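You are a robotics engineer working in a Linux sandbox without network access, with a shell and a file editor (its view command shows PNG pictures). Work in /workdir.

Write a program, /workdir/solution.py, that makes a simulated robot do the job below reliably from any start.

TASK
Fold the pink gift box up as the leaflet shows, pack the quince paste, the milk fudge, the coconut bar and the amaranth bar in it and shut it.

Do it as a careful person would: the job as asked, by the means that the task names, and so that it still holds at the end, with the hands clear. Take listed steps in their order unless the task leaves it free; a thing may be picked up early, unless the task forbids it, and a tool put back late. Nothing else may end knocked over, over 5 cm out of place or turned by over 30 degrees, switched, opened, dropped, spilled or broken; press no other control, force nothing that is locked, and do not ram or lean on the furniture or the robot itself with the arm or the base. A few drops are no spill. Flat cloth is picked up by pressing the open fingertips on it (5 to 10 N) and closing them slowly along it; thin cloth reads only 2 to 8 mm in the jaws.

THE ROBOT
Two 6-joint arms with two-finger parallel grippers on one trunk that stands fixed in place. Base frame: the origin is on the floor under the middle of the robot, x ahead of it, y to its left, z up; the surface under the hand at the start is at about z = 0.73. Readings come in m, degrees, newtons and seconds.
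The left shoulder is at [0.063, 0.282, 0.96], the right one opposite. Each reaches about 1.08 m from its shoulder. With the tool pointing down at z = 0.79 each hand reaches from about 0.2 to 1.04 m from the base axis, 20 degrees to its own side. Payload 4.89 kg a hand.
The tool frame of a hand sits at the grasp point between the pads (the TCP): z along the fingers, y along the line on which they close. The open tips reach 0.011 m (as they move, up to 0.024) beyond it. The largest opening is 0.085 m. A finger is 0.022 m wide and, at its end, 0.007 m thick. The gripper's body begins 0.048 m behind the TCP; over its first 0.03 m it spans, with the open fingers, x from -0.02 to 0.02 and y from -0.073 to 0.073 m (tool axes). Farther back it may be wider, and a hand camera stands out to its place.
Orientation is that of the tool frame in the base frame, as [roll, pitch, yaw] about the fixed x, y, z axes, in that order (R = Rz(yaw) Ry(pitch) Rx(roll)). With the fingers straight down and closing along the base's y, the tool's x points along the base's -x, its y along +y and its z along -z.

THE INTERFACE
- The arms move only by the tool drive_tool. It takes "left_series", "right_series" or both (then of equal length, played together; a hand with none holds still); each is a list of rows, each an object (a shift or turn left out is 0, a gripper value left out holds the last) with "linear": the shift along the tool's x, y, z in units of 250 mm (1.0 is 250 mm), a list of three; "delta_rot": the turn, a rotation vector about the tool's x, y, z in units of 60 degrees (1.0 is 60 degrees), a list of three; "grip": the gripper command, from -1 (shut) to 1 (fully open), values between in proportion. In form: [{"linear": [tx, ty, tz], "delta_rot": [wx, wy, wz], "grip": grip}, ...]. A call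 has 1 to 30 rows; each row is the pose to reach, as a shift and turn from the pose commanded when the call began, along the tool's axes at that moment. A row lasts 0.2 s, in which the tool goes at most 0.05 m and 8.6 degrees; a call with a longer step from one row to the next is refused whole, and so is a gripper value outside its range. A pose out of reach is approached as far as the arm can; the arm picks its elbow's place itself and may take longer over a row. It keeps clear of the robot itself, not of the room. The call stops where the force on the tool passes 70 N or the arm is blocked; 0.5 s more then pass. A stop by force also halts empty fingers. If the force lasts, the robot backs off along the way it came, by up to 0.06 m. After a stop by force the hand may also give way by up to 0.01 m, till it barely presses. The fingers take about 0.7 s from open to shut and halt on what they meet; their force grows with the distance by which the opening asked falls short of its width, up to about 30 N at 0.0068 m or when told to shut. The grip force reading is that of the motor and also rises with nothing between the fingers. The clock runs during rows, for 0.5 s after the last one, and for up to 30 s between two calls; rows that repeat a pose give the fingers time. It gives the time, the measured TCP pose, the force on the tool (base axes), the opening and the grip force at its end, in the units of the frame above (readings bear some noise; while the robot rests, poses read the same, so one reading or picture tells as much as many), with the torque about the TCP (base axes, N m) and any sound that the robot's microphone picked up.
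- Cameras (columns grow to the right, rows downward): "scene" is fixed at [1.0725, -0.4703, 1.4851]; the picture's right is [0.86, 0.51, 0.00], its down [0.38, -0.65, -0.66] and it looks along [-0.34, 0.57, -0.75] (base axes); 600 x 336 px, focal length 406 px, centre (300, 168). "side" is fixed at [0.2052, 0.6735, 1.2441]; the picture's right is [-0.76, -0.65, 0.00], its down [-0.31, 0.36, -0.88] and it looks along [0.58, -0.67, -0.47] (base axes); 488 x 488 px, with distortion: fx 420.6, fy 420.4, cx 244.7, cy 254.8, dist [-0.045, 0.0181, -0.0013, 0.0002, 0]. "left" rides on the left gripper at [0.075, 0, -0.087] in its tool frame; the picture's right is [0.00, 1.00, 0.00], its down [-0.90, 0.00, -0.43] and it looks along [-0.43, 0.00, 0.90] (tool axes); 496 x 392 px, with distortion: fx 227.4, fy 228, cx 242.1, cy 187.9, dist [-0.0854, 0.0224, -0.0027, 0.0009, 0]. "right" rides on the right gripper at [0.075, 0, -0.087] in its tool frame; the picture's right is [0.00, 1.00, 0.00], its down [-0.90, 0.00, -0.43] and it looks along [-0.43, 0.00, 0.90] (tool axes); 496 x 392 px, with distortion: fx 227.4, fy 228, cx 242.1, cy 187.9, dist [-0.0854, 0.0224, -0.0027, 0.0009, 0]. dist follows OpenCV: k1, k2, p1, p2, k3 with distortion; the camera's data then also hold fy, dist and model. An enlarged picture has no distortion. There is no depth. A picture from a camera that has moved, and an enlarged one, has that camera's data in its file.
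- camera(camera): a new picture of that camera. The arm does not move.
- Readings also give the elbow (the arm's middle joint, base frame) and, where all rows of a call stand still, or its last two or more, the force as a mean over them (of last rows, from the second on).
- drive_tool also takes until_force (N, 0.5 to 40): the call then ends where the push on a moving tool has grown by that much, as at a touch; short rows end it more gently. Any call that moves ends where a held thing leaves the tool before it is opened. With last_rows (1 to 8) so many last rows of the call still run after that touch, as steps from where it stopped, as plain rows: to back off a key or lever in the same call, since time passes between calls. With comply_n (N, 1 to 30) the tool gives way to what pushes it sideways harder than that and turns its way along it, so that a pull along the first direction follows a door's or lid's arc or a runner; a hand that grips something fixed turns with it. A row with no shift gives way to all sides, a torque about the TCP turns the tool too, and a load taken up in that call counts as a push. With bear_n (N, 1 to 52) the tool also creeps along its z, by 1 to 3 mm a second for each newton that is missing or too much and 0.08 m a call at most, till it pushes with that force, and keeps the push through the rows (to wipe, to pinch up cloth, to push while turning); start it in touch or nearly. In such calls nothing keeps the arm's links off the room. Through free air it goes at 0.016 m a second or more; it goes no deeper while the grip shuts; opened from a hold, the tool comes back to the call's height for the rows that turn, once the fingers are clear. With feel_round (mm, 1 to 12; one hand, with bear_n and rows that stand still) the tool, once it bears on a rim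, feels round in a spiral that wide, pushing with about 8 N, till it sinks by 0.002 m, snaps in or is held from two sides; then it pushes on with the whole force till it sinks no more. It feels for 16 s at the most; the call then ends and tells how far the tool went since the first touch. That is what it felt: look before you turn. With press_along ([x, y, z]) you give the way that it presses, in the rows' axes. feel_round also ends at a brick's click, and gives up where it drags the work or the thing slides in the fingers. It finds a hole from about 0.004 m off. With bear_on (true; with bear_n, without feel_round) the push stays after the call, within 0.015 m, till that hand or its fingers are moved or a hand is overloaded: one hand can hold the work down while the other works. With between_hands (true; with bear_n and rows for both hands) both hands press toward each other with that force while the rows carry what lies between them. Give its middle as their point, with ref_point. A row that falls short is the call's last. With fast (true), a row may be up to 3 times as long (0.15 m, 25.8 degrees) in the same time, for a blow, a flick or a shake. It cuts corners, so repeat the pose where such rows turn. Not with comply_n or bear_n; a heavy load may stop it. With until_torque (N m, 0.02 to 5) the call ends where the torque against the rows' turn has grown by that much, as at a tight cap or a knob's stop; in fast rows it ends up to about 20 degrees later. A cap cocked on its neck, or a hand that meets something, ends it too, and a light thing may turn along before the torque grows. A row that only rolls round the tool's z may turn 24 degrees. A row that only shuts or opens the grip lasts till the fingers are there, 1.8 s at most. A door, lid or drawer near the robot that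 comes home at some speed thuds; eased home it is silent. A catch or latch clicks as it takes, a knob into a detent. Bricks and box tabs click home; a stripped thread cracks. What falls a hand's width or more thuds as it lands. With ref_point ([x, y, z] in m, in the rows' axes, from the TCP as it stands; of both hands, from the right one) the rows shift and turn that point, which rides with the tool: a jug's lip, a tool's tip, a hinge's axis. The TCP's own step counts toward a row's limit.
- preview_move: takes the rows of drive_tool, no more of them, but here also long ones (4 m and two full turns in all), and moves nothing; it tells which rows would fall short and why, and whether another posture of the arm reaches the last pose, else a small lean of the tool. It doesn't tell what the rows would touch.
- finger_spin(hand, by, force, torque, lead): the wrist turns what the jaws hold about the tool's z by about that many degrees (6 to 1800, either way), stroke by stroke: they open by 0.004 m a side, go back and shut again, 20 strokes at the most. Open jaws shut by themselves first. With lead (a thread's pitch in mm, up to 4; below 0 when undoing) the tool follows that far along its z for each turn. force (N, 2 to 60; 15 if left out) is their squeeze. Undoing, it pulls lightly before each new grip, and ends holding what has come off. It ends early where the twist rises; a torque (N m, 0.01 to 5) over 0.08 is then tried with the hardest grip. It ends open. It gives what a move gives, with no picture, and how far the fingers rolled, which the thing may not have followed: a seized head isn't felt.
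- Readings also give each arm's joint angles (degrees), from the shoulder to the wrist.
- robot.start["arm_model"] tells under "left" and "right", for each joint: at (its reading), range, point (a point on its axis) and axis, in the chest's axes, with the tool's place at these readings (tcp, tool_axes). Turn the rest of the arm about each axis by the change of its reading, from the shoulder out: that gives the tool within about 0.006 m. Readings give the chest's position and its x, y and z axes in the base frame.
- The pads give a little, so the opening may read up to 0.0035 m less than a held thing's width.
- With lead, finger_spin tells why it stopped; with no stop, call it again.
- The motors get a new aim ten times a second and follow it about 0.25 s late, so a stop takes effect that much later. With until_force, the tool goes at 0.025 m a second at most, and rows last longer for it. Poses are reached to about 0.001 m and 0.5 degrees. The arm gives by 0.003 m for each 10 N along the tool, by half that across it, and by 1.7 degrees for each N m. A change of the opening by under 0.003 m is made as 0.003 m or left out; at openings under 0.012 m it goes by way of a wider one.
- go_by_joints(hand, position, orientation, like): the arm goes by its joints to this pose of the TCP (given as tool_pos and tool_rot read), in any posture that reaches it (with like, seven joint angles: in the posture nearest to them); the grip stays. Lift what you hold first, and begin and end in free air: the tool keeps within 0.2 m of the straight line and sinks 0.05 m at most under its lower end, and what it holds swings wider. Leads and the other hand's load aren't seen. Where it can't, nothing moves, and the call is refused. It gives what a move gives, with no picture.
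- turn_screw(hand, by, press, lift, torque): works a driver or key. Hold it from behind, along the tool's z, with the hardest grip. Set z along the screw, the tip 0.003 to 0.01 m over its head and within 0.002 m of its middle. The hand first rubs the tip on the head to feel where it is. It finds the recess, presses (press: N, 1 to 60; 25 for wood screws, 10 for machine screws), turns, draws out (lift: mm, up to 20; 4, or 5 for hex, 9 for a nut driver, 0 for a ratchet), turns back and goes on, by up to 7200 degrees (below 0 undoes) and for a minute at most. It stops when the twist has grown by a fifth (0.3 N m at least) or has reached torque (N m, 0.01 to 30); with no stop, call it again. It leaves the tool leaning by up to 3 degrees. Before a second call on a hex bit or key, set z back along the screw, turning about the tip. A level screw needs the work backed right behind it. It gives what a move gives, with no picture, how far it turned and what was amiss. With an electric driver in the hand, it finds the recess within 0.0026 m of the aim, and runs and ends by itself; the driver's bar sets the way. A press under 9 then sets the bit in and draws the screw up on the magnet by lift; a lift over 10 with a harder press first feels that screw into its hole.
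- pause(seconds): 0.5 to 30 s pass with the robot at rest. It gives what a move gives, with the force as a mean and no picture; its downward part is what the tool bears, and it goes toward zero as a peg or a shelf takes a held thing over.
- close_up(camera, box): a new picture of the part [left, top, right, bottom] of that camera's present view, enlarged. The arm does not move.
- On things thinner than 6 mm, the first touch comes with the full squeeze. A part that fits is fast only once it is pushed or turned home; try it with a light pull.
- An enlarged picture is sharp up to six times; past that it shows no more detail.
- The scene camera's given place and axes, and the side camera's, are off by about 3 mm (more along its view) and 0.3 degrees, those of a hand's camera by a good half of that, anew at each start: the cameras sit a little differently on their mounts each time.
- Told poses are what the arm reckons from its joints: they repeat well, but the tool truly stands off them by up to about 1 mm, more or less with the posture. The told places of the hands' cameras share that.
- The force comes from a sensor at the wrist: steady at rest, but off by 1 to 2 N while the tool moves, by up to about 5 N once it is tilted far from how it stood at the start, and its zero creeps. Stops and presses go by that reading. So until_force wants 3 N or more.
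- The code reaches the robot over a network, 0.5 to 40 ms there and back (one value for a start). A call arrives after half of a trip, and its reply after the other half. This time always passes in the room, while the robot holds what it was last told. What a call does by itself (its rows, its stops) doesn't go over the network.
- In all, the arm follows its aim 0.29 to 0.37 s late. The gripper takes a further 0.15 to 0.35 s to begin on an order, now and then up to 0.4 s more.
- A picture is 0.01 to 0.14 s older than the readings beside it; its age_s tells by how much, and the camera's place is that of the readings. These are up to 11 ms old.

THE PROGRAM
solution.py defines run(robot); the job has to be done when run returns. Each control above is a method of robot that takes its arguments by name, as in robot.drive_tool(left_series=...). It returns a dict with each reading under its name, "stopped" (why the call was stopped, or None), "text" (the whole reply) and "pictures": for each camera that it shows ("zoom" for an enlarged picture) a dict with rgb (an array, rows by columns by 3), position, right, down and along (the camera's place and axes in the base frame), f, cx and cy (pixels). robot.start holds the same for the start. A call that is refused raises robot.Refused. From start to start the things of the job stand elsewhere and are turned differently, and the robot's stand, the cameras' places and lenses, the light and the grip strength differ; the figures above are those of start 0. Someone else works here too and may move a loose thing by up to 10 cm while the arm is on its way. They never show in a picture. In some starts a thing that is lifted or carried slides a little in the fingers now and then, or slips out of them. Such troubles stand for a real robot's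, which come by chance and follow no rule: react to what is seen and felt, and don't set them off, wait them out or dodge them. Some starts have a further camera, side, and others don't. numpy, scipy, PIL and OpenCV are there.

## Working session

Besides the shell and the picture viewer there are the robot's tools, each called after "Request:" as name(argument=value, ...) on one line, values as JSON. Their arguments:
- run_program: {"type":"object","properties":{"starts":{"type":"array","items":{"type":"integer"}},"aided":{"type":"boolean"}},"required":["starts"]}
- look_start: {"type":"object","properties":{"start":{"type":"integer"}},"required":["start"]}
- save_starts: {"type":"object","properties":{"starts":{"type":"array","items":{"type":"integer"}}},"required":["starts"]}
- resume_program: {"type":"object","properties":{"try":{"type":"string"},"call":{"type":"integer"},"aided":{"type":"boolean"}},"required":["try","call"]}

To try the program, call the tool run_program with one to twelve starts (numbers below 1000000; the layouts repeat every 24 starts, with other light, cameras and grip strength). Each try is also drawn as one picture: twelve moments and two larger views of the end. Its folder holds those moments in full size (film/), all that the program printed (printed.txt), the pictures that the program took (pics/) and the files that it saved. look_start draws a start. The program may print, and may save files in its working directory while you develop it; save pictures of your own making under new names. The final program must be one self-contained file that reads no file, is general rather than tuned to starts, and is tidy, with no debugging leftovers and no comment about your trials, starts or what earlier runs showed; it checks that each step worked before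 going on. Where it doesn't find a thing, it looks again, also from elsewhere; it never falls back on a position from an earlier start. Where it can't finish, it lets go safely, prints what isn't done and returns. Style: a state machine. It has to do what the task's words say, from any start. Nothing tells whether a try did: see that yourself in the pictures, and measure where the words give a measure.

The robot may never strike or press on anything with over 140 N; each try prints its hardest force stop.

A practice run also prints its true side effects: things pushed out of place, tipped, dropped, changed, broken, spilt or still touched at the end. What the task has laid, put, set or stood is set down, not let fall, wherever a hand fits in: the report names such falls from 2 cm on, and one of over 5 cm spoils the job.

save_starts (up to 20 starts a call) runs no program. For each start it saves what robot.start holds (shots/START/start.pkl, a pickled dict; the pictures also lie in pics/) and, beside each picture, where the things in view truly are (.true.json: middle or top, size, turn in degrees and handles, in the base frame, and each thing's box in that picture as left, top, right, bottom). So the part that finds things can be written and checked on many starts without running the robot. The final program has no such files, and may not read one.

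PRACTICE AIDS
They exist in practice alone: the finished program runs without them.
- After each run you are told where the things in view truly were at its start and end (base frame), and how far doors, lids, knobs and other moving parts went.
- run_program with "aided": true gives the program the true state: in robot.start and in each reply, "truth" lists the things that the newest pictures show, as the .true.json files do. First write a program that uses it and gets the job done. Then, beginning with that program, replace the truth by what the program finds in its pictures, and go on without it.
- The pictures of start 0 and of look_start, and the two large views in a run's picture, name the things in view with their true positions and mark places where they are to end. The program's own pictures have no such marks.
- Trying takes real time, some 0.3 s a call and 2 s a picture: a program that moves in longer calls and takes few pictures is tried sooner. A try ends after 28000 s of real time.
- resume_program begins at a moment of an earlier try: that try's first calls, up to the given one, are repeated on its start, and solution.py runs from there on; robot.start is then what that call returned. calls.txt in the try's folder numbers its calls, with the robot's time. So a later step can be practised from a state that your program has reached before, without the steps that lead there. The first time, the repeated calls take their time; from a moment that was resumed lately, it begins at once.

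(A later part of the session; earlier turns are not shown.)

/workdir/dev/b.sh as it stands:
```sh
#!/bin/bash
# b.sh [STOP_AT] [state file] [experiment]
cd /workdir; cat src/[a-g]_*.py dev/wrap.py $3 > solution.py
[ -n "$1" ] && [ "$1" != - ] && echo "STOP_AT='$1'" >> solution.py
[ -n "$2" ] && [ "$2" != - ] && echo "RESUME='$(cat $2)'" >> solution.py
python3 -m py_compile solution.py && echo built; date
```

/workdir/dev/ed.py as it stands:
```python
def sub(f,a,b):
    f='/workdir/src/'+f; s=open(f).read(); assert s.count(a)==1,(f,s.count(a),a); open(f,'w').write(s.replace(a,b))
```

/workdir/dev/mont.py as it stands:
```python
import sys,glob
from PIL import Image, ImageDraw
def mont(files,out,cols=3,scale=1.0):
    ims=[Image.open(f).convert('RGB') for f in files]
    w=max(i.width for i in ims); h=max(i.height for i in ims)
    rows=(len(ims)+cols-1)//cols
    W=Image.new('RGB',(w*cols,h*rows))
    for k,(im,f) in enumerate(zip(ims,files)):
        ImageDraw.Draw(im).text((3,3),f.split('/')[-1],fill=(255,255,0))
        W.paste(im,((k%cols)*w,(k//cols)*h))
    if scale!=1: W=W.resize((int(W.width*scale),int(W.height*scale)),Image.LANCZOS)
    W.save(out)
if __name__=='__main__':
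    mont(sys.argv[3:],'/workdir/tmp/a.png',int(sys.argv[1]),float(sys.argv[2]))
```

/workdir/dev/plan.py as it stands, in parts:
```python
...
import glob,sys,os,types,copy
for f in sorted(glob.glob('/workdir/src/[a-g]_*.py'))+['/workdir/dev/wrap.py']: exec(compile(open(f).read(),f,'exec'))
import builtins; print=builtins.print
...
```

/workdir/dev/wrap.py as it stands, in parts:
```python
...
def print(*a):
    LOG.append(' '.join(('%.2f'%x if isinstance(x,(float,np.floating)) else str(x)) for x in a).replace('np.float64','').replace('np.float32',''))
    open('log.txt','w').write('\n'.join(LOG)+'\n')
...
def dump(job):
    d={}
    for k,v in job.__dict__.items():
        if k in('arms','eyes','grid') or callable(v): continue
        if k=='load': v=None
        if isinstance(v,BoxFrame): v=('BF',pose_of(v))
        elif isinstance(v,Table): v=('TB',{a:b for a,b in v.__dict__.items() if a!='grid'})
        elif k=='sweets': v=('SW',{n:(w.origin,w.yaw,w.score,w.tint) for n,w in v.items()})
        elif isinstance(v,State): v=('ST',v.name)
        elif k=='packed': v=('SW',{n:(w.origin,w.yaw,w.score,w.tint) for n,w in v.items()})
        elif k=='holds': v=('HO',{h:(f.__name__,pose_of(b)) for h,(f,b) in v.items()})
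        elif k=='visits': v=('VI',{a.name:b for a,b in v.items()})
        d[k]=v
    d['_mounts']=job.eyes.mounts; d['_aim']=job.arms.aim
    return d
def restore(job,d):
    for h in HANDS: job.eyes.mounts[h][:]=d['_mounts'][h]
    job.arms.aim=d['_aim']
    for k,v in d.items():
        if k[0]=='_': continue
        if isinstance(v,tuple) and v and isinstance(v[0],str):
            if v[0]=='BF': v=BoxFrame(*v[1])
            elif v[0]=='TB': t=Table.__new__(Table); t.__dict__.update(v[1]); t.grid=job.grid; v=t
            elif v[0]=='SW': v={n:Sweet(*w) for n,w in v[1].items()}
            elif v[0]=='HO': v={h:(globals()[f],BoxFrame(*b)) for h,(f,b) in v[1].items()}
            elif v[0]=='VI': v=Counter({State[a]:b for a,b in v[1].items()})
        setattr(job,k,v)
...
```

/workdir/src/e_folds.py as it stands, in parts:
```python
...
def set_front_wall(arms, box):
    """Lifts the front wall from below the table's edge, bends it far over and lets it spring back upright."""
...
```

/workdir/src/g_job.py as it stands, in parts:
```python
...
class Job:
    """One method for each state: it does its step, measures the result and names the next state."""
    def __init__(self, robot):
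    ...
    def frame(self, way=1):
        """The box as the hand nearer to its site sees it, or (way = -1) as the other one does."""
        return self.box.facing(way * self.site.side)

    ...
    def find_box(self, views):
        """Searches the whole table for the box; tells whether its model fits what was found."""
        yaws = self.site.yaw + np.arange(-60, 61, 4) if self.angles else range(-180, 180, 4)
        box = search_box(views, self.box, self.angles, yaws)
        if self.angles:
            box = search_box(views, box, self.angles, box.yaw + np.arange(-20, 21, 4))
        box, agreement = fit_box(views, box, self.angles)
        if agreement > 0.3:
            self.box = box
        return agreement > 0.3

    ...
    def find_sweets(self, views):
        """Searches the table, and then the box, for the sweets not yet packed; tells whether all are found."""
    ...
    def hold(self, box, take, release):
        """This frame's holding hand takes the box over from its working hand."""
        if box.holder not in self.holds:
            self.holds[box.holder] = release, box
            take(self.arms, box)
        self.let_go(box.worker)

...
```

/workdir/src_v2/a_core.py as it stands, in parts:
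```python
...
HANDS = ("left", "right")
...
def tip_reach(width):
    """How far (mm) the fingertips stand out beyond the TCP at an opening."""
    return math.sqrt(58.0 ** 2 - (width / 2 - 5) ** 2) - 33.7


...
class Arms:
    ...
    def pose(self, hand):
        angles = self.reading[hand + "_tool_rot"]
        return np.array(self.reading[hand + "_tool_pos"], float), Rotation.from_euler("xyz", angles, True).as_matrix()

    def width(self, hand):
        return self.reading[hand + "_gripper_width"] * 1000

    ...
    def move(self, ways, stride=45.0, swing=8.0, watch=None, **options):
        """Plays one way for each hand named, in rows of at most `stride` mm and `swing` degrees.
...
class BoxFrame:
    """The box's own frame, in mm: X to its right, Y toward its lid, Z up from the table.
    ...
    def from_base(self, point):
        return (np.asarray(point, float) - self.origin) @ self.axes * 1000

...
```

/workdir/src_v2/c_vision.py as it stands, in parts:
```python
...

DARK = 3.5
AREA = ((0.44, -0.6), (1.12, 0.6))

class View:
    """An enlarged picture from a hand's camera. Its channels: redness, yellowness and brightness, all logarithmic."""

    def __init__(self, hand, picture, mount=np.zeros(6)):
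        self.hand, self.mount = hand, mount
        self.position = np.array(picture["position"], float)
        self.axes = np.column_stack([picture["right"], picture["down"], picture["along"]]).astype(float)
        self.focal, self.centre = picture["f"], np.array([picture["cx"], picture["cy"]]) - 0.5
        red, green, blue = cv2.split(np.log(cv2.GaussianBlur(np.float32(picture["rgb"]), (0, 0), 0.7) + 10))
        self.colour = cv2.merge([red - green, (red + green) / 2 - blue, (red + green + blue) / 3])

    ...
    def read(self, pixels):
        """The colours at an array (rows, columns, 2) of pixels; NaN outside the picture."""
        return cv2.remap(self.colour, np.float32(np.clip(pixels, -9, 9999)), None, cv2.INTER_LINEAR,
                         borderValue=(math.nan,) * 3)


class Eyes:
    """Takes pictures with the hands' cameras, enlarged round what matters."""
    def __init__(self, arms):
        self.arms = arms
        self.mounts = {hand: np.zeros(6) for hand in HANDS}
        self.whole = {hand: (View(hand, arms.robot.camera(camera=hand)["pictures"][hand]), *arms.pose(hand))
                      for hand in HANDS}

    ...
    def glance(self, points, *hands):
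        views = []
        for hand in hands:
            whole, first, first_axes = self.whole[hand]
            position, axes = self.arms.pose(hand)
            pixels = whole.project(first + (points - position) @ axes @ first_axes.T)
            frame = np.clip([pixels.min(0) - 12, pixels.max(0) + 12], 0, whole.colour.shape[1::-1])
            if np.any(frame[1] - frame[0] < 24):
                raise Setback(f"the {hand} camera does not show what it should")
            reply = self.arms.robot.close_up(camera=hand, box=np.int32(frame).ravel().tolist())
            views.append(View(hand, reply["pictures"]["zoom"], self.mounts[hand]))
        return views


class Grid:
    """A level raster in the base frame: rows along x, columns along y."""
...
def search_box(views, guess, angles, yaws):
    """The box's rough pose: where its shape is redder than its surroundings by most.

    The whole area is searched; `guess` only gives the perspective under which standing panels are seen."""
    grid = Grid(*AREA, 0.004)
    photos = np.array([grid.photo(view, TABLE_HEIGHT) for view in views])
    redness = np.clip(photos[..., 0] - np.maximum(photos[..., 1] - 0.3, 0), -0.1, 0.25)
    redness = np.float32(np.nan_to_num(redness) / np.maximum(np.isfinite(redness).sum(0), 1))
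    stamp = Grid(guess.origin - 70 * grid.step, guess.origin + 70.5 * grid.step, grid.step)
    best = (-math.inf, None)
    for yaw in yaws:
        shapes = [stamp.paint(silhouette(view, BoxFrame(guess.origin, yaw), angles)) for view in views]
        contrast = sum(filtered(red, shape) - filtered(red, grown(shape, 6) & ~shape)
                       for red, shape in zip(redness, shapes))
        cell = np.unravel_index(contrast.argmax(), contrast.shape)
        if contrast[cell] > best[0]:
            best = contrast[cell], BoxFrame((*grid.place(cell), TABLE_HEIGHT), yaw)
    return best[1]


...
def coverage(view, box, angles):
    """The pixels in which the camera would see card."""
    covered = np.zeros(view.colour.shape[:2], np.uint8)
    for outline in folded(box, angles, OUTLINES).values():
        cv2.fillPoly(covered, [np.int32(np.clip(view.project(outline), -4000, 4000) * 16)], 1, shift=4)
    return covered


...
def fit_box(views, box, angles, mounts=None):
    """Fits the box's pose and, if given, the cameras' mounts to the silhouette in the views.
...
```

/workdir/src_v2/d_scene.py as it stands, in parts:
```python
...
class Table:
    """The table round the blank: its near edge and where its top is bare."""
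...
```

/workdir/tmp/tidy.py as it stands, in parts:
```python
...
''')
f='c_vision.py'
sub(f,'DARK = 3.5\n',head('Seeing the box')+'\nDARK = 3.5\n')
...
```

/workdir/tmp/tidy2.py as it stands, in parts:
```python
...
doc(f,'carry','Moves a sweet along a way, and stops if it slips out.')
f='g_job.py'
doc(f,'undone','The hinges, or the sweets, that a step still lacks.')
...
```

```bash
cd /workdir; cat > tmp/cast.py <<'P'
import sys,glob,json,os,pickle,numpy as np,cv2
from PIL import Image
src=''.join(open(f).read() for f in sorted(glob.glob('src/[a-g]_*.py'))); exec(src)
np.set_printoptions(suppress=True,precision=2,linewidth=200)
def load(p):
    d=json.load(open(p[:-4]+'.json')); d['rgb']=np.array(Image.open(p).convert('RGB')); return d
rows=[]
seen={}
for d in sorted(glob.glob('runs/*_start*')):
    s=int(d.split('start')[1])
    if not os.path.exists(d+'/looks.json') or not os.path.exists(d+'/state_2.b64'): continue
    seen[s]=d
for s,d in sorted(seen.items()):
    L=json.load(open(d+'/looks.json')); z=sorted(glob.glob(d+'/pics/*zoom.png'))
    t=[t for l in L[:2] for t in l['truth'] if t['name']=='pink gift box']
    if not t: continue
    box=BoxFrame((*t[0]['centre'][:2],0.73),t[0]['yaw']); o=f'{s:3d}'
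    for k,h in enumerate(HANDS):
        v=View(h,load(z[k])); c=cv2.erode(coverage(v,box,{}),np.ones((7,7),np.uint8))>0
        ring=(cv2.dilate(np.uint8(c),np.ones((35,35),np.uint8))>0)&~(cv2.dilate(np.uint8(c),np.ones((15,15),np.uint8))>0)
        rows.append((s,k,*np.median(v.colour[c],0),*np.median(v.colour[ring],0)))
R=np.array(rows); np.save('tmp/cast.npy',R)
print(len(R)); print('pct'); print(np.percentile(R[:,2:],[0,2,10,50,90,98,100],axis=0))
print(R[np.argsort(R[:,2])[:8]]); print(R[np.argsort(R[:,3])[-5:]])
D=R[:,2:5]-R[:,5:8]; print(np.percentile(D,[0,2,10,50,90,98,100],axis=0))
P
python3 tmp/cast.py; cat shots/1001/pics/000_left.json; cd shots; python3 /workdir/dev/mont.py 8 0.33 $(for s in 58 10{01..19}; do echo $s/pics/000_left.png $s/pics/000_right.png; done)
```

```text
106
pct
[[ 0.02 -0.12  4.57 -0.48 -0.21  4.18]
 [ 0.26  0.09  4.73 -0.24  0.    4.34]
 [ 0.28  0.13  4.77 -0.22  0.03  4.4 ]
 [ 0.32  0.2   4.89 -0.18  0.11  4.51]
 [ 0.35  0.24  5.02 -0.13  0.14  4.65]
 [ 0.38  0.25  5.11 -0.12  0.16  4.74]
 [ 0.4   0.31  5.15 -0.11  0.2   4.79]]
[[58.    1.    0.02 -0.12  4.97 -0.48 -0.21  4.59]
 [ 1.    0.    0.25  0.08  5.   -0.2   0.02  4.6 ]
 [10.    0.    0.26  0.15  5.05 -0.21  0.08  4.68]
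 [44.    0.    0.26  0.13  4.97 -0.21  0.04  4.62]
 [19.    0.    0.26  0.14  5.15 -0.18  0.09  4.79]
 [12.    1.    0.27  0.14  4.97 -0.23  0.05  4.58]
 [23.    1.    0.27  0.08  4.99 -0.25 -0.02  4.6 ]
 [ 4.    0.    0.27  0.13  5.02 -0.21  0.04  4.63]]
[[ 6.    0.    0.35  0.25  4.88 -0.16  0.15  4.5 ]
 [47.    0.    0.36  0.25  4.99 -0.13  0.15  4.64]
 [ 3.    1.    0.34  0.25  4.74 -0.19  0.14  4.34]
 [34.    1.    0.37  0.25  4.98 -0.13  0.16  4.6 ]
 [20.    1.    0.4   0.31  4.73 -0.11  0.2   4.39]]
[[0.44 0.05 0.34]
 [0.45 0.06 0.34]
 [0.47 0.08 0.35]
 [0.5  0.1  0.37]
 [0.52 0.11 0.4 ]
 [0.52 0.11 0.43]
 [0.52 0.12 0.51]]
{"position": [0.5848, 0.3596, 1.1024], "right": [0.0003, 1.0, 0.0001], "down": [0.9027, -0.0003, 0.4303], "along": [0.4303, -0.0, -0.9027], "f": 227.4, "cx": 242.1, "cy": 187.9, "fy": 228.0, "dist": [-0.0854, 0.0224, -0.0027, 0.0009, 0], "model": "radial", "age_s": 0.024}
```

View /workdir/tmp/a.png

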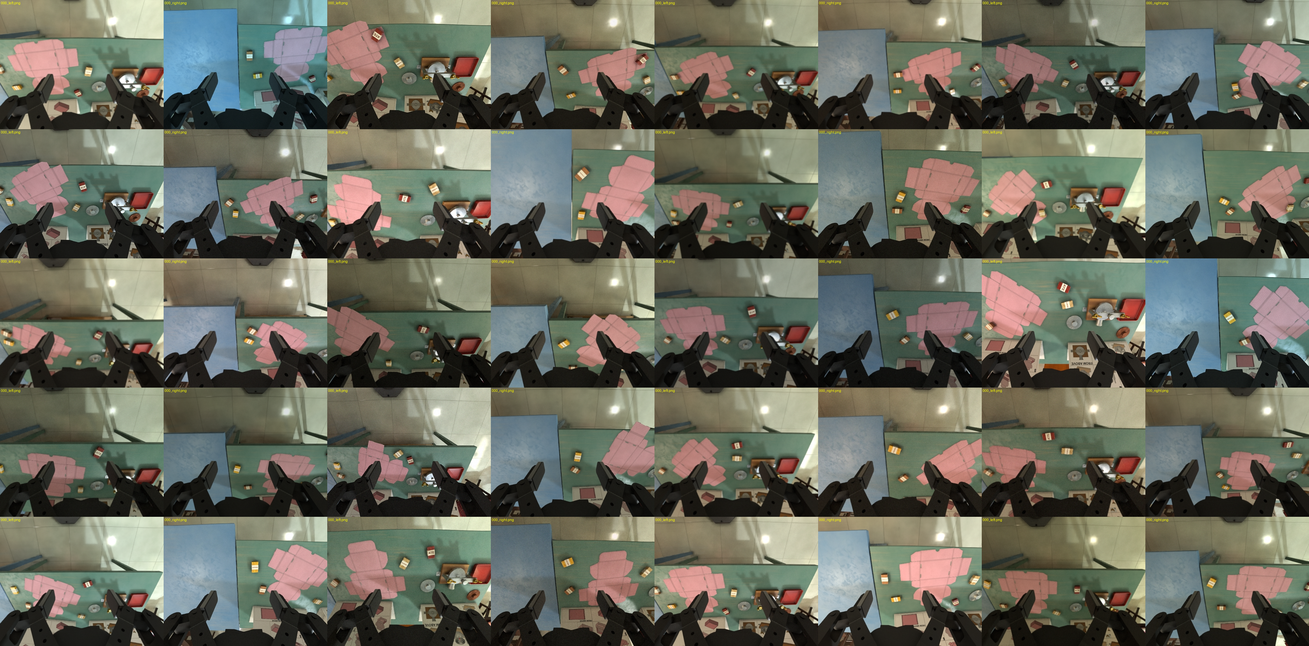

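Request:
save_starts(starts=[1020,1021,1022,1023,1024,1025,1026,1027,1028,1029,1030,1031,1032,1033,1034,1035,1036,1037,1038,1039])

```text
shots/1020: start.pkl, pics/000_scene.true.json, pics/000_right.true.json, pics/000_left.true.json, pics/000_side.true.json
shots/1021: start.pkl, pics/000_scene.true.json, pics/000_right.true.json, pics/000_left.true.json, pics/000_side.true.json
shots/1022: start.pkl, pics/000_scene.true.json, pics/000_right.true.json, pics/000_left.true.json, pics/000_side.true.json
shots/1023: start.pkl, pics/000_scene.true.json, pics/000_right.true.json, pics/000_left.true.json, pics/000_side.true.json
shots/1024: start.pkl, pics/000_scene.true.json, pics/000_right.true.json, pics/000_left.true.json, pics/000_side.true.json
shots/1025: start.pkl, pics/000_scene.true.json, pics/000_right.true.json, pics/000_left.true.json, pics/000_side.true.json
shots/1026: start.pkl, pics/000_scene.true.json, pics/000_right.true.json, pics/000_left.true.json, pics/000_side.true.json
shots/1027: start.pkl, pics/000_scene.true.json, pics/000_right.true.json, pics/000_left.true.json, pics/000_side.true.json
shots/1028: start.pkl, pics/000_scene.true.json, pics/000_right.true.json, pics/000_left.true.json, pics/000_side.true.json
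shots/1029: start.pkl, pics/000_scene.true.json, pics/000_right.true.json, pics/000_left.true.json, pics/000_side.true.json
shots/1030: start.pkl, pics/000_scene.true.json, pics/000_right.true.json, pics/000_left.true.json, pics/000_side.true.json
shots/1031: start.pkl, pics/000_scene.true.json, pics/000_right.true.json, pics/000_left.true.json, pics/000_side.true.json
shots/1032: start.pkl, pics/000_scene.true.json, pics/000_right.true.json, pics/000_left.true.json, pics/000_side.true.json
shots/1033: start.pkl, pics/000_scene.true.json, pics/000_right.true.json, pics/000_left.true.json, pics/000_side.true.json
shots/1034: start.pkl, pics/000_scene.true.json, pics/000_right.true.json, pics/000_left.true.json, pics/000_side.true.json
shots/1035: start.pkl, pics/000_scene.true.json, pics/000_right.true.json, pics/000_left.true.json, pics/000_side.true.json
shots/1036: start.pkl, pics/000_scene.true.json, pics/000_right.true.json, pics/000_left.true.json, pics/000_side.true.json
shots/1037: start.pkl, pics/000_scene.true.json, pics/000_right.true.json, pics/000_left.true.json, pics/000_side.true.json
shots/1038: start.pkl, pics/000_scene.true.json, pics/000_right.true.json, pics/000_left.true.json, pics/000_side.true.json
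shots/1039: start.pkl, pics/000_scene.true.json, pics/000_right.true.json, pics/000_left.true.json, pics/000_side.true.json
```

Request:
save_starts(starts=[1040,1041,1042,1043,1044,1045,1046,1047,1048,1049,1050,1051,1052,1053,1054,1055,1056,1057,1058,1059])

```text
shots/1040: start.pkl, pics/000_scene.true.json, pics/000_right.true.json, pics/000_left.true.json, pics/000_side.true.json
shots/1041: start.pkl, pics/000_scene.true.json, pics/000_right.true.json, pics/000_left.true.json, pics/000_side.true.json
shots/1042: start.pkl, pics/000_scene.true.json, pics/000_right.true.json, pics/000_left.true.json, pics/000_side.true.json
shots/1043: start.pkl, pics/000_scene.true.json, pics/000_right.true.json, pics/000_left.true.json, pics/000_side.true.json
shots/1044: start.pkl, pics/000_scene.true.json, pics/000_right.true.json, pics/000_left.true.json, pics/000_side.true.json
shots/1045: start.pkl, pics/000_scene.true.json, pics/000_right.true.json, pics/000_left.true.json, pics/000_side.true.json
shots/1046: start.pkl, pics/000_scene.true.json, pics/000_right.true.json, pics/000_left.true.json, pics/000_side.true.json
shots/1047: start.pkl, pics/000_scene.true.json, pics/000_right.true.json, pics/000_left.true.json, pics/000_side.true.json
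shots/1048: start.pkl, pics/000_scene.true.json, pics/000_right.true.json, pics/000_left.true.json, pics/000_side.true.json
shots/1049: start.pkl, pics/000_scene.true.json, pics/000_right.true.json, pics/000_left.true.json, pics/000_side.true.json
shots/1050: start.pkl, pics/000_scene.true.json, pics/000_right.true.json, pics/000_left.true.json, pics/000_side.true.json
shots/1051: start.pkl, pics/000_scene.true.json, pics/000_right.true.json, pics/000_left.true.json, pics/000_side.true.json
shots/1052: start.pkl, pics/000_scene.true.json, pics/000_right.true.json, pics/000_left.true.json, pics/000_side.true.json
shots/1053: start.pkl, pics/000_scene.true.json, pics/000_right.true.json, pics/000_left.true.json, pics/000_side.true.json
shots/1054: start.pkl, pics/000_scene.true.json, pics/000_right.true.json, pics/000_left.true.json, pics/000_side.true.json
shots/1055: start.pkl, pics/000_scene.true.json, pics/000_right.true.json, pics/000_left.true.json, pics/000_side.true.json
shots/1056: start.pkl, pics/000_scene.true.json, pics/000_right.true.json, pics/000_left.true.json, pics/000_side.true.json
shots/1057: start.pkl, pics/000_scene.true.json, pics/000_right.true.json, pics/000_left.true.json, pics/000_side.true.json
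shots/1058: start.pkl, pics/000_scene.true.json, pics/000_right.true.json, pics/000_left.true.json, pics/000_side.true.json
shots/1059: start.pkl, pics/000_scene.true.json, pics/000_right.true.json, pics/000_left.true.json, pics/000_side.true.json
```

Request:
save_starts(starts=[1060,1061,1062,1063,1064,1065,1066,1067,1068,1069,1070,1071,1072,1073,1074,1075,1076,1077,1078,1079])

```text
shots/1060: start.pkl, pics/000_scene.true.json, pics/000_right.true.json, pics/000_left.true.json, pics/000_side.true.json
shots/1061: start.pkl, pics/000_scene.true.json, pics/000_right.true.json, pics/000_left.true.json, pics/000_side.true.json
shots/1062: start.pkl, pics/000_scene.true.json, pics/000_right.true.json, pics/000_left.true.json, pics/000_side.true.json
shots/1063: start.pkl, pics/000_scene.true.json, pics/000_right.true.json, pics/000_left.true.json, pics/000_side.true.json
shots/1064: start.pkl, pics/000_scene.true.json, pics/000_right.true.json, pics/000_left.true.json, pics/000_side.true.json
shots/1065: start.pkl, pics/000_scene.true.json, pics/000_right.true.json, pics/000_left.true.json, pics/000_side.true.json
shots/1066: start.pkl, pics/000_scene.true.json, pics/000_right.true.json, pics/000_left.true.json, pics/000_side.true.json
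shots/1067: start.pkl, pics/000_scene.true.json, pics/000_right.true.json, pics/000_left.true.json, pics/000_side.true.json
shots/1068: start.pkl, pics/000_scene.true.json, pics/000_right.true.json, pics/000_left.true.json, pics/000_side.true.json
shots/1069: start.pkl, pics/000_scene.true.json, pics/000_right.true.json, pics/000_left.true.json, pics/000_side.true.json
shots/1070: start.pkl, pics/000_scene.true.json, pics/000_right.true.json, pics/000_left.true.json, pics/000_side.true.json
shots/1071: start.pkl, pics/000_scene.true.json, pics/000_right.true.json, pics/000_left.true.json, pics/000_side.true.json
shots/1072: start.pkl, pics/000_scene.true.json, pics/000_right.true.json, pics/000_left.true.json, pics/000_side.true.json
shots/1073: start.pkl, pics/000_scene.true.json, pics/000_right.true.json, pics/000_left.true.json, pics/000_side.true.json
shots/1074: start.pkl, pics/000_scene.true.json, pics/000_right.true.json, pics/000_left.true.json, pics/000_side.true.json
shots/1075: start.pkl, pics/000_scene.true.json, pics/000_right.true.json, pics/000_left.true.json, pics/000_side.true.json
shots/1076: start.pkl, pics/000_scene.true.json, pics/000_right.true.json, pics/000_left.true.json, pics/000_side.true.json
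shots/1077: start.pkl, pics/000_scene.true.json, pics/000_right.true.json, pics/000_left.true.json, pics/000_side.true.json
shots/1078: start.pkl, pics/000_scene.true.json, pics/000_right.true.json, pics/000_left.true.json, pics/000_side.true.json
shots/1079: start.pkl, pics/000_scene.true.json, pics/000_right.true.json, pics/000_left.true.json, pics/000_side.true.json
```

Request:
save_starts(starts=[1080,1081,1082,1083,1084,1085,1086,1087,1088,1089,1090,1091,1092,1093,1094,1095,1096,1097,1098,1099])

```text
shots/1080: start.pkl, pics/000_scene.true.json, pics/000_right.true.json, pics/000_left.true.json, pics/000_side.true.json
shots/1081: start.pkl, pics/000_scene.true.json, pics/000_right.true.json, pics/000_left.true.json, pics/000_side.true.json
shots/1082: start.pkl, pics/000_scene.true.json, pics/000_right.true.json, pics/000_left.true.json, pics/000_side.true.json
shots/1083: start.pkl, pics/000_scene.true.json, pics/000_right.true.json, pics/000_left.true.json, pics/000_side.true.json
shots/1084: start.pkl, pics/000_scene.true.json, pics/000_right.true.json, pics/000_left.true.json, pics/000_side.true.json
shots/1085: start.pkl, pics/000_scene.true.json, pics/000_right.true.json, pics/000_left.true.json, pics/000_side.true.json
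shots/1086: start.pkl, pics/000_scene.true.json, pics/000_right.true.json, pics/000_left.true.json, pics/000_side.true.json
shots/1087: start.pkl, pics/000_scene.true.json, pics/000_right.true.json, pics/000_left.true.json, pics/000_side.true.json
shots/1088: start.pkl, pics/000_scene.true.json, pics/000_right.true.json, pics/000_left.true.json, pics/000_side.true.json
shots/1089: start.pkl, pics/000_scene.true.json, pics/000_right.true.json, pics/000_left.true.json, pics/000_side.true.json
shots/1090: start.pkl, pics/000_scene.true.json, pics/000_right.true.json, pics/000_left.true.json, pics/000_side.true.json
shots/1091: start.pkl, pics/000_scene.true.json, pics/000_right.true.json, pics/000_left.true.json, pics/000_side.true.json
shots/1092: start.pkl, pics/000_scene.true.json, pics/000_right.true.json, pics/000_left.true.json, pics/000_side.true.json
shots/1093: start.pkl, pics/000_scene.true.json, pics/000_right.true.json, pics/000_left.true.json, pics/000_side.true.json
shots/1094: start.pkl, pics/000_scene.true.json, pics/000_right.true.json, pics/000_left.true.json, pics/000_side.true.json
shots/1095: start.pkl, pics/000_scene.true.json, pics/000_right.true.json, pics/000_left.true.json, pics/000_side.true.json
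shots/1096: start.pkl, pics/000_scene.true.json, pics/000_right.true.json, pics/000_left.true.json, pics/000_side.true.json
shots/1097: start.pkl, pics/000_scene.true.json, pics/000_right.true.json, pics/000_left.true.json, pics/000_side.true.json
shots/1098: start.pkl, pics/000_scene.true.json, pics/000_right.true.json, pics/000_left.true.json, pics/000_side.true.json
shots/1099: start.pkl, pics/000_scene.true.json, pics/000_right.true.json, pics/000_left.true.json, pics/000_side.true.json
```

```bash
cd /workdir; cat > tmp/cast2.py <<'P'
import sys,glob,json,os,pickle,numpy as np,cv2
from PIL import Image
src=''.join(open(f).read() for f in sorted(glob.glob('src_v2/[a-g]_*.py'))); exec(src)
np.set_printoptions(suppress=True,precision=2,linewidth=200)
rows=[]
for d in sorted(glob.glob('shots/*')):
    s=int(d.split('/')[1]); t=None
    for c in ('scene','left','right'):
        T=json.load(open(f'{d}/pics/000_{c}.true.json')); T=T if isinstance(T,list) else list(T.values())[0]
        t=t or next((x for x in T if x['name']=='pink gift box'),None)
    if not t: continue
    box=BoxFrame((*t['centre'][:2],0.73),t['yaw'])
    for k,h in enumerate(HANDS):
        p=json.load(open(f'{d}/pics/000_{h}.json')); p['rgb']=np.array(Image.open(f'{d}/pics/000_{h}.png').convert('RGB'))
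        v=View(h,p); c=cv2.erode(coverage(v,box,{}),np.ones((15,15),np.uint8))>0; c[215:]=False
        g=np.float32(p['rgb']).mean(2); noise=np.median(abs(g-cv2.medianBlur(g,3))[c]) if c.sum()>200 else 0
        hp=(g-cv2.GaussianBlur(g,(0,0),1.5)); noise=1.48*np.median(abs(hp[:60]))/g[:60].mean()*100
        sharp=np.percentile(abs(g-cv2.GaussianBlur(g,(0,0),1)),99.5)/np.percentile(abs(g-cv2.GaussianBlur(g,(0,0),4)),99.5)
        if c.sum()>200: rows.append((s,k,*np.median(v.colour[c],0),np.median(p['rgb'][c][:,0]),noise,sharp))
R=np.array(rows); print(len(R)); print(np.percentile(R[:,2:],[0,2,10,50,90,98,100],axis=0))
for j,n in ((2,'red'),(3,'yel'),(4,'bri'),(6,'noise'),(7,'sharp')):
    o=np.argsort(R[:,j]); print(n,[(int(r[0]),int(r[1]),round(float(r[j]),2)) for r in R[np.r_[o[:5],o[-5:]]]])
P
python3 tmp/cast2.py
```

```text
Traceback (most recent call last):
  File "/workdir/tmp/cast2.py", line 10, in <module>
    t=t or next((x for x in T if x['name']=='pink gift box'),None)
                            ^
TypeError: 'float' object is not iterable
```

```bash
cd /workdir; head -c 300 shots/1001/pics/000_scene.true.json; echo; sed -i "s/T=T if isinstance(T,list) else list(T.values())\[0\]/T=[v for v in T.values() if isinstance(v,list) and v and isinstance(v[0],dict)]; T=T[0] if T else []/" tmp/cast2.py; python3 tmp/cast2.py
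```

```text
{"time_s": 0.0, "things": [{"name": "pink gift box", "centre": [0.683, 0.07, 0.731], "size": [0.171, 0.107, 0.002], "yaw": -73.0, "tilt": 0, "foot_top_z": [0.73, 0.732], "box": [269, 153, 333, 190]}, {"name": "quince paste", "centre": [0.619, 0.22, 0.741], "size": [0.058, 0.034, 0.017], "yaw": 143.0
243
[[  0.01  -0.12   4.67 126.     0.4    0.21]
 [  0.23   0.08   4.81 139.84   0.53   0.24]
 [  0.26   0.13   4.87 155.     0.61   0.27]
 [  0.3    0.19   5.04 182.     0.98   0.36]
 [  0.34   0.24   5.2  214.8    1.71   0.47]
 [  0.37   0.26   5.26 229.     2.01   0.52]
 [  0.39   0.31   5.32 243.     2.39   0.54]]
red [(58, 1, 0.01), (1011, 1, 0.17), (1027, 1, 0.21), (1049, 0, 0.22), (1050, 0, 0.23), (1064, 0, 0.37), (1015, 0, 0.37), (1032, 1, 0.38), (20, 1, 0.38), (1065, 1, 0.39)]
yel [(58, 1, -0.12), (1011, 1, 0.03), (23, 1, 0.07), (1, 0, 0.07), (1070, 1, 0.08), (1015, 0, 0.26), (1057, 0, 0.27), (1028, 0, 0.27), (20, 1, 0.3), (1019, 0, 0.31)]
bri [(1031, 1, 4.67), (6, 0, 4.75), (1024, 0, 4.77), (1088, 1, 4.78), (1009, 0, 4.78), (58, 0, 5.27), (1094, 1, 5.29), (1005, 0, 5.29), (1018, 1, 5.31), (1052, 1, 5.32)]
noise [(19, 0, 0.4), (0, 0, 0.43), (1007, 0, 0.46), (1098, 0, 0.52), (58, 0, 0.52), (1096, 1, 2.05), (1055, 1, 2.05), (6, 1, 2.1), (1024, 1, 2.34), (1065, 1, 2.39)]
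sharp [(1006, 0, 0.21), (1028, 0, 0.23), (1002, 0, 0.23), (1043, 1, 0.24), (1072, 0, 0.24), (1077, 0, 0.52), (1011, 1, 0.52), (1050, 1, 0.53), (3, 0, 0.54), (1093, 1, 0.54)]
```

```bash
cd /workdir; python3 - <<'P'
import sys; sys.path.insert(0,'dev')
from ed import sub
sub('c_vision.py','''DARK = 3.5
''','''PINK, DARK = (157, 111, 106), 3.5
''')
sub('c_vision.py','''    def __init__(self, hand, picture, mount=np.zeros(6)):''','''    def __init__(self, hand, picture, mount=np.zeros(6), gains=1):''')
sub('c_vision.py','''        red, green, blue = cv2.split(np.log(cv2.GaussianBlur(np.float32(picture["rgb"]), (0, 0), 0.7) + 10))
        self.colour''','''        self.rgb = cv2.GaussianBlur(np.float32(picture["rgb"]), (0, 0), 0.7)
        self.develop(gains)

    def develop(self, gains):
        red, green, blue = cv2.split(np.log(self.rgb * np.float32(gains) + 10))
        self.colour''')
sub('c_vision.py','''        self.mounts = {hand: np.zeros(6) for hand in HANDS}
''','''        self.mounts = {hand: np.zeros(6) for hand in HANDS}
        self.gains = dict.fromkeys(HANDS, 1)
''')
sub('c_vision.py','''self.mounts[hand]))
        return views
''','''self.mounts[hand], self.gains[hand]))
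        return views

    def balance(self, views, blank):
        """Takes each camera's colour cast and exposure from the flat blank, and evens them out from here on."""
        for view in views:
            card = view.rgb[coverage(view, blank, {}) > 0]
            if len(card) > 1000:
                self.gains[view.hand] = PINK / np.maximum(np.median(card, 0), 1)
                view.develop(self.gains[view.hand])
''')
sub('c_vision.py','''    redness = np.clip(photos[..., 0] - np.maximum(photos[..., 1] - 0.3, 0), -0.1, 0.25)
''','''    photos -= np.nanmedian(photos, (1, 2), keepdims=True)
    redness = np.clip(photos[..., 0] - np.maximum(photos[..., 1] - 0.2, 0) - 0.15, -0.1, 0.25)
''')
sub('g_job.py','''box.yaw + np.arange(-20, 21, 4))
''','''box.yaw + np.arange(-20, 21, 4))
        else:
            self.eyes.balance(views, box)
''')
s=open('dev/wrap.py').read()
s=s.replace("d['_aim']=job.arms.aim","d['_aim']=job.arms.aim; d['_gains']=job.eyes.gains").replace("    job.arms.aim=d['_aim']\n","    job.arms.aim=d['_aim']; job.eyes.gains.update(d.get('_gains',{}))\n")
open('dev/wrap.py','w').write(s)
P
cat > tmp/cast3.py <<'P'
import sys,glob,json,os,numpy as np,cv2,types
from PIL import Image
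from multiprocessing import Pool
src=''.join(open(f).read() for f in sorted(glob.glob('src/[a-g]_*.py'))); exec(src)
np.set_printoptions(suppress=True,precision=2,linewidth=200)
def load(p,g):
    d=json.load(open(p[:-4]+'.json')); d['rgb']=np.uint8(np.clip(np.array(Image.open(p).convert('RGB'))*np.array(g),0,255)); return d
CASTS={'none':((1,1,1),(1,1,1)),'blue':((.7,1,1.25),(.7,1,1.25)),'warm':((1.25,1,.7),(1.25,1,.7)),'green/mag':((.85,1.15,.85),(1.15,.85,1.15)),'dark':((.5,.5,.5),(1.4,1.4,1.4))}
def one(a):
    s,d,c=a; cv2.setNumThreads(1)
    L=json.load(open(d+'/looks.json')); z=sorted(glob.glob(d+'/pics/*zoom.png'))
    T={t['name']:t for l in L[:2] for t in l['truth']}; t=T.get('pink gift box')
    views=[View(h,load(z[k],CASTS[c][k])) for k,h in enumerate(HANDS)]
    job=Job.__new__(Job); job.angles={}; job.box=BoxFrame((.75,0,.73),0); job.eyes=Eyes.__new__(Eyes); job.eyes.gains={}; job.grid=Grid(*AREA,.002); job.packed={}
    ok=job.find_box(views); e=np.linalg.norm(job.box.from_base(t['centre'])[:2]) if t else 0; ag=fit_box(views,job.box,{})[1]
    if not ok: return c,s,ok,e,ag,9,0,0
    job.table=Table(views,job.grid,job.box); job.find_sweets(views)
    es=max([np.linalg.norm(w.origin[:2]-T[n]['centre'][:2])*1000 for n,w in job.sweets.items() if n in T]+[0])
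    return c,s,ok,e,ag,es,len(job.sweets),min(w.score for w in job.sweets.values())
seen={}
for d in sorted(glob.glob('runs/*_start*')):
    if os.path.exists(d+'/looks.json') and os.path.exists(d+'/state_2.b64'): seen[int(d.split('start')[1])]=d
if __name__=='__main__':
  with Pool(os.cpu_count()) as p:
    for c in CASTS:
        r=p.map(one,[(s,d,c) for s,d in sorted(seen.items())]); R=np.array([x[1:] for x in r],float)
        print(c,len(R),'maxerr',R[:,2].max().round(1),'min agree',R[:,3].min().round(2),'minscore',R[:,6].min().round(2),'bad',[x for x in R if not x[1] or x[2]>6 or x[4]>9 or x[5]<4],flush=True)
P
nproc; time python3 tmp/cast3.py; sed -n 1,40p runs/081_start51/log.txt | cut -c1-150 | grep -n -A6 "BACK_WALL"
```

```text
2
none 53 maxerr 4.8 min agree 0.32 minscore 0.33 bad [array([ 1.  ,  1.  ,  4.15,  0.42, 11.4 ,  4.  ,  0.39]), array([7.  , 1.  , 3.03, 0.6 , 9.06, 4.  , 0.45]), array([22.  ,  1.  ,  2.37,  0.47,  9.06,  4.  ,  0.42]), array([23.  ,  1.  ,  3.14,  0.32, 10.  ,  4.  ,  0.33]), array([39.  ,  1.  ,  2.34,  0.42,  9.22,  4.  ,  0.35]), array([52.  ,  1.  ,  3.07,  0.43, 10.3 ,  4.  ,  0.37])]
blue 53 maxerr 4.8 min agree 0.32 minscore 0.33 bad [array([ 1.  ,  1.  ,  3.98,  0.44, 11.4 ,  4.  ,  0.39]), array([7.  , 1.  , 3.02, 0.6 , 9.06, 4.  , 0.45]), array([22.  ,  1.  ,  2.37,  0.48,  9.06,  4.  ,  0.42]), array([23.  ,  1.  ,  2.16,  0.32, 10.  ,  4.  ,  0.33]), array([39.  ,  1.  ,  2.32,  0.43,  9.22,  4.  ,  0.35]), array([52.  ,  1.  ,  3.08,  0.44, 10.3 ,  4.  ,  0.37])]
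warm 53 maxerr 4.8 min agree 0.31 minscore 0.33 bad [array([ 1.  ,  1.  ,  4.14,  0.43, 11.4 ,  4.  ,  0.39]), array([7.  , 1.  , 3.03, 0.6 , 9.06, 4.  , 0.46]), array([22.  ,  1.  ,  2.35,  0.48,  9.06,  4.  ,  0.43]), array([23.  ,  1.  ,  3.16,  0.31, 10.  ,  4.  ,  0.33]), array([39.  ,  1.  ,  2.34,  0.42,  9.22,  4.  ,  0.35]), array([52.  ,  1.  ,  3.07,  0.43, 10.3 ,  4.  ,  0.38])]
green/mag 53 maxerr 4.8 min agree 0.3 minscore 0.33 bad [array([ 1.  ,  1.  ,  4.12,  0.43, 11.4 ,  4.  ,  0.39]), array([7.  , 1.  , 3.  , 0.59, 9.06, 4.  , 0.45]), array([22.  ,  1.  ,  2.36,  0.47,  9.06,  4.  ,  0.42]), array([23.  ,  1.  ,  2.19,  0.3 , 10.  ,  4.  ,  0.33]), array([39.  ,  1.  ,  2.34,  0.42,  9.22,  4.  ,  0.35]), array([52.  ,  1.  ,  3.09,  0.43, 10.3 ,  4.  ,  0.38])]
Still running in the background as job /tmp/bash_jobs.1000/e93ab23e9281 (pid 17156).
```

```bash
cd /workdir; sleep 100; tail -n 12 /tmp/bash_jobs.1000/e93ab23e9281/stdout | cut -c1-170; sed -n 134,146p runs/081_start51/calls.txt; ls runs/081_start51/film
```

```text
none 53 maxerr 4.8 min agree 0.32 minscore 0.33 bad [array([ 1.  ,  1.  ,  4.15,  0.42, 11.4 ,  4.  ,  0.39]), array([7.  , 1.  , 3.03, 0.6 , 9.06, 4.  , 0.45]), array([2
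blue 53 maxerr 4.8 min agree 0.32 minscore 0.33 bad [array([ 1.  ,  1.  ,  3.98,  0.44, 11.4 ,  4.  ,  0.39]), array([7.  , 1.  , 3.02, 0.6 , 9.06, 4.  , 0.45]), array([2
warm 53 maxerr 4.8 min agree 0.31 minscore 0.33 bad [array([ 1.  ,  1.  ,  4.14,  0.43, 11.4 ,  4.  ,  0.39]), array([7.  , 1.  , 3.03, 0.6 , 9.06, 4.  , 0.46]), array([2
green/mag 53 maxerr 4.8 min agree 0.3 minscore 0.33 bad [array([ 1.  ,  1.  ,  4.12,  0.43, 11.4 ,  4.  ,  0.39]), array([7.  , 1.  , 3.  , 0.59, 9.06, 4.  , 0.45]), arra
dark 53 maxerr 4.8 min agree 0.34 minscore 0.33 bad [array([ 1.  ,  1.  ,  4.15,  0.42, 11.4 ,  4.  ,  0.39]), array([7.  , 1.  , 2.99, 0.6 , 9.06, 4.  , 0.45]), array([2
16:#120 BACK_WALL 205s 544,0,-90.2 e(-1,-2,0) bw=84/83 l=-16/-17
17-   ! 142 front_wall/set_front_wall row 15 (left hand): the force on the tool passed its limit at 70 N (the readings are from after the stop) r:z0.779 
18-#138 FRONT_WALL 216s 544,0,-90.2 e(-1,-2,0)
19-FRONT_WALL: stopped in row 15 (left hand): the force on the tool passed its limit at 70 N (the readings are from after the stop); the commanded pose i
20-#142 RECOVER 224s 544,0,-90.2 e(-1,-2,0)
21-#146 SURVEY 228s 544,0,-90.2 e(-1,0,0)
22-#151 SURVEY 242s 545,1,-89.5 e(-0,-1,-0)
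134 200.4 s drive_tool
135 202.1 s drive_tool
136 203.2 s pause
137 203.2 s close_up
138 204.7 s drive_tool
139 207.2 s drive_tool
140 209.6 s drive_tool
141 212.5 s drive_tool
142 216.1 s drive_tool
143 218.8 s drive_tool
144 220.2 s drive_tool
145 221.7 s drive_tool
146 223.6 s drive_tool
00_0s.png
01_28s.png
02_65s.png
03_91s.png
04_119s.png
05_150s.png
06_210s.png
07_268s.png
08_336s.png
09_417s.png
10_548s.png
11_663s.png
```

```bash
cd /workdir; cat > dev/x82.py <<'P'
def experiment(job,spy):
    a=job.arms; box=job.frame(); move=a.move
    def show(tag):
        o=[tag]
        for h in (box.holder,box.worker):
            p,R=a.pose(h); o+=[h[0],box.from_base(p+R[:,2]*tip_reach(a.width(h))/1000).round(1),(box.axes.T@np.array(a.reading[h+'_ft_force'])).round(0)]
        print(*o,a.reading[box.worker+'_elbow'],a.reading[box.holder+'_elbow'])
    job.hold(box,press_base,release_base); show('held')
    def slow(ways,stride=45.,swing=8.,watch=None,**o):
        for h,way in ways.items():
            for i,w in enumerate(way):
                move({h:[w]},stride,swing,watch,**o); show(f's{stride} {i}')
                if stride==20 and i in (8,10): spy.r.camera(camera='side'); spy.r.camera(camera='scene')
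    a.move=slow; set_front_wall(a,box)
P
dev/b.sh - runs/081_start51/state_138.b64 dev/x82.py
```

```text
built
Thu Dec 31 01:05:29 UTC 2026
```

Request:
resume_program(try="081_start51", call=138, aided=true)

```text
start 51: the program ran to its end; ended at 237 s after 30 calls; force stops 0; side effects: sweets box is still touched; picture: runs/087_start51/film.png
truly, at the start (base frame, m): pink gift box middle [0.699, -0.019, 0.731], turned -123.0 degrees; quince paste middle [0.63, 0.257, 0.739], turned -114.0 degrees; pink gift box inside top [0.702, -0.021, 0.732], turned -123.0 degrees; milk fudge middle [0.847, -0.208, 0.741], turned 121.0 degrees; coconut bar middle [0.697, -0.297, 0.739], turned -145.0 degrees; amaranth bar middle [0.713, 0.277, 0.739], turned -76.0 degrees; brass wing nut middle [0.74, 0.397, 0.83], turned -90.0 degrees; pink gift box right inner wall middle [0.607, -0.16, 0.731], turned to -0.0 degrees (shut 90.0, open 0.0); pink gift box left front ear middle [0.692, 0.113, 0.731], turned to -0.0 degrees (shut 90.0, open 0.0); pink gift box right wall top middle [0.623, -0.137, 0.731], turned to -0.0 degrees (shut 90.0, open 0.0); pink gift box right back ear middle [0.706, -0.151, 0.731], turned to 0.0 degrees (shut 90.0, open 0.0); mill bridge middle [0.74, 0.461, 0.819], turned -90.0 degrees; pink gift box right outer wall middle [0.638, -0.113, 0.731], turned to 0.0 degrees (shut 90.0, open 0.0); pink gift box right lid wing middle [0.78, -0.187, 0.731], turned to 0.0 degrees (shut 90.0, open 0.0); pink gift box front wall middle [0.633, 0.024, 0.731], turned to 0.0 degrees (shut 90.0, open 0.0); pink gift box left wall top middle [0.776, 0.098, 0.731], turned to -0.0 degrees (shut 90.0, open 0.0)
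truly, at the end (base frame, m): pink gift box middle [0.544, 0.001, 0.731], turned -90.0 degrees; quince paste middle [0.632, 0.31, 0.739], turned -113.0 degrees; pink gift box inside top [0.548, 0.001, 0.732], turned -90.0 degrees; milk fudge middle [0.905, -0.258, 0.739], turned 90.0 degrees; coconut bar middle [0.697, -0.297, 0.739], turned -145.0 degrees; amaranth bar middle [0.713, 0.277, 0.739], turned -76.0 degrees; pink gift box back wall middle [0.6, 0.001, 0.757], turned to 82.8 degrees (shut 90.0, open 0.0); pink gift box left outer wall middle [0.543, 0.113, 0.731], turned to 0.0 degrees (shut 90.0, open 0.0); pink gift box front wall middle [0.489, 0.001, 0.757], turned to 87.6 degrees (shut 90.0, open 0.0); pink gift box left back ear middle [0.605, 0.107, 0.755], turned to -12.4 degrees (shut 90.0, open 0.0); pink gift box left front ear middle [0.484, 0.107, 0.755], turned to -12.2 degrees (shut 90.0, open 0.0); pink gift box left wall top middle [0.543, 0.141, 0.731], turned to -0.1 degrees (shut 90.0, open 0.0); pink gift box right front ear middle [0.485, -0.105, 0.755], turned to -12.2 degrees (shut 90.0, open 0.0); pink gift box lid middle [0.625, 0.001, 0.831], turned to -16.5 degrees (shut 90.0, open 0.0); pink gift box left lid wing middle [0.625, 0.098, 0.832], turned to 0.0 degrees (shut 90.0, open 0.0); pink gift box left inner wall middle [0.543, 0.169, 0.731], turned to 0.1 degrees (shut 90.0, open 0.0)
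truly, parts that move: pink gift box right inner wall turns from 90 (shut) to 0 (open) degrees: -0 at the start, -0 to 0.1 on the way, 0.1 at the end; pink gift box left front ear turns from 90 (shut) to 0 (open) degrees: -0 at the start, -27.7 to -0 on the way, -12.2 at the end; pink gift box right wall top turns from 90 (shut) to 0 (open) degrees: -0 at the start, -0.1 to -0 on the way, -0.1 at the end; pink gift box right back ear turns from 90 (shut) to 0 (open) degrees: 0 at the start, -28.2 to 0 on the way, -12.4 at the end; pink gift box right outer wall turns from 90 (shut) to 0 (open) degrees: 0 at the start, 0 to 0 on the way, 0 at the end; pink gift box right lid wing turns from 90 (shut) to 0 (open) degrees: 0 at the start, 0 to 0 on the way, 0 at the end; pink gift box front wall turns from 90 (shut) to 0 (open) degrees: 0 at the start, 0 to 149.8 on the way, 87.6 at the end; pink gift box left wall top turns from 90 (shut) to 0 (open) degrees: -0 at the start, -0.1 to -0 on the way, -0.1 at the end
```

```bash
cd /workdir; cut -c1-200 runs/082*/log.txt
```

```text
cut: 'runs/082*/log.txt': No such file or directory
```

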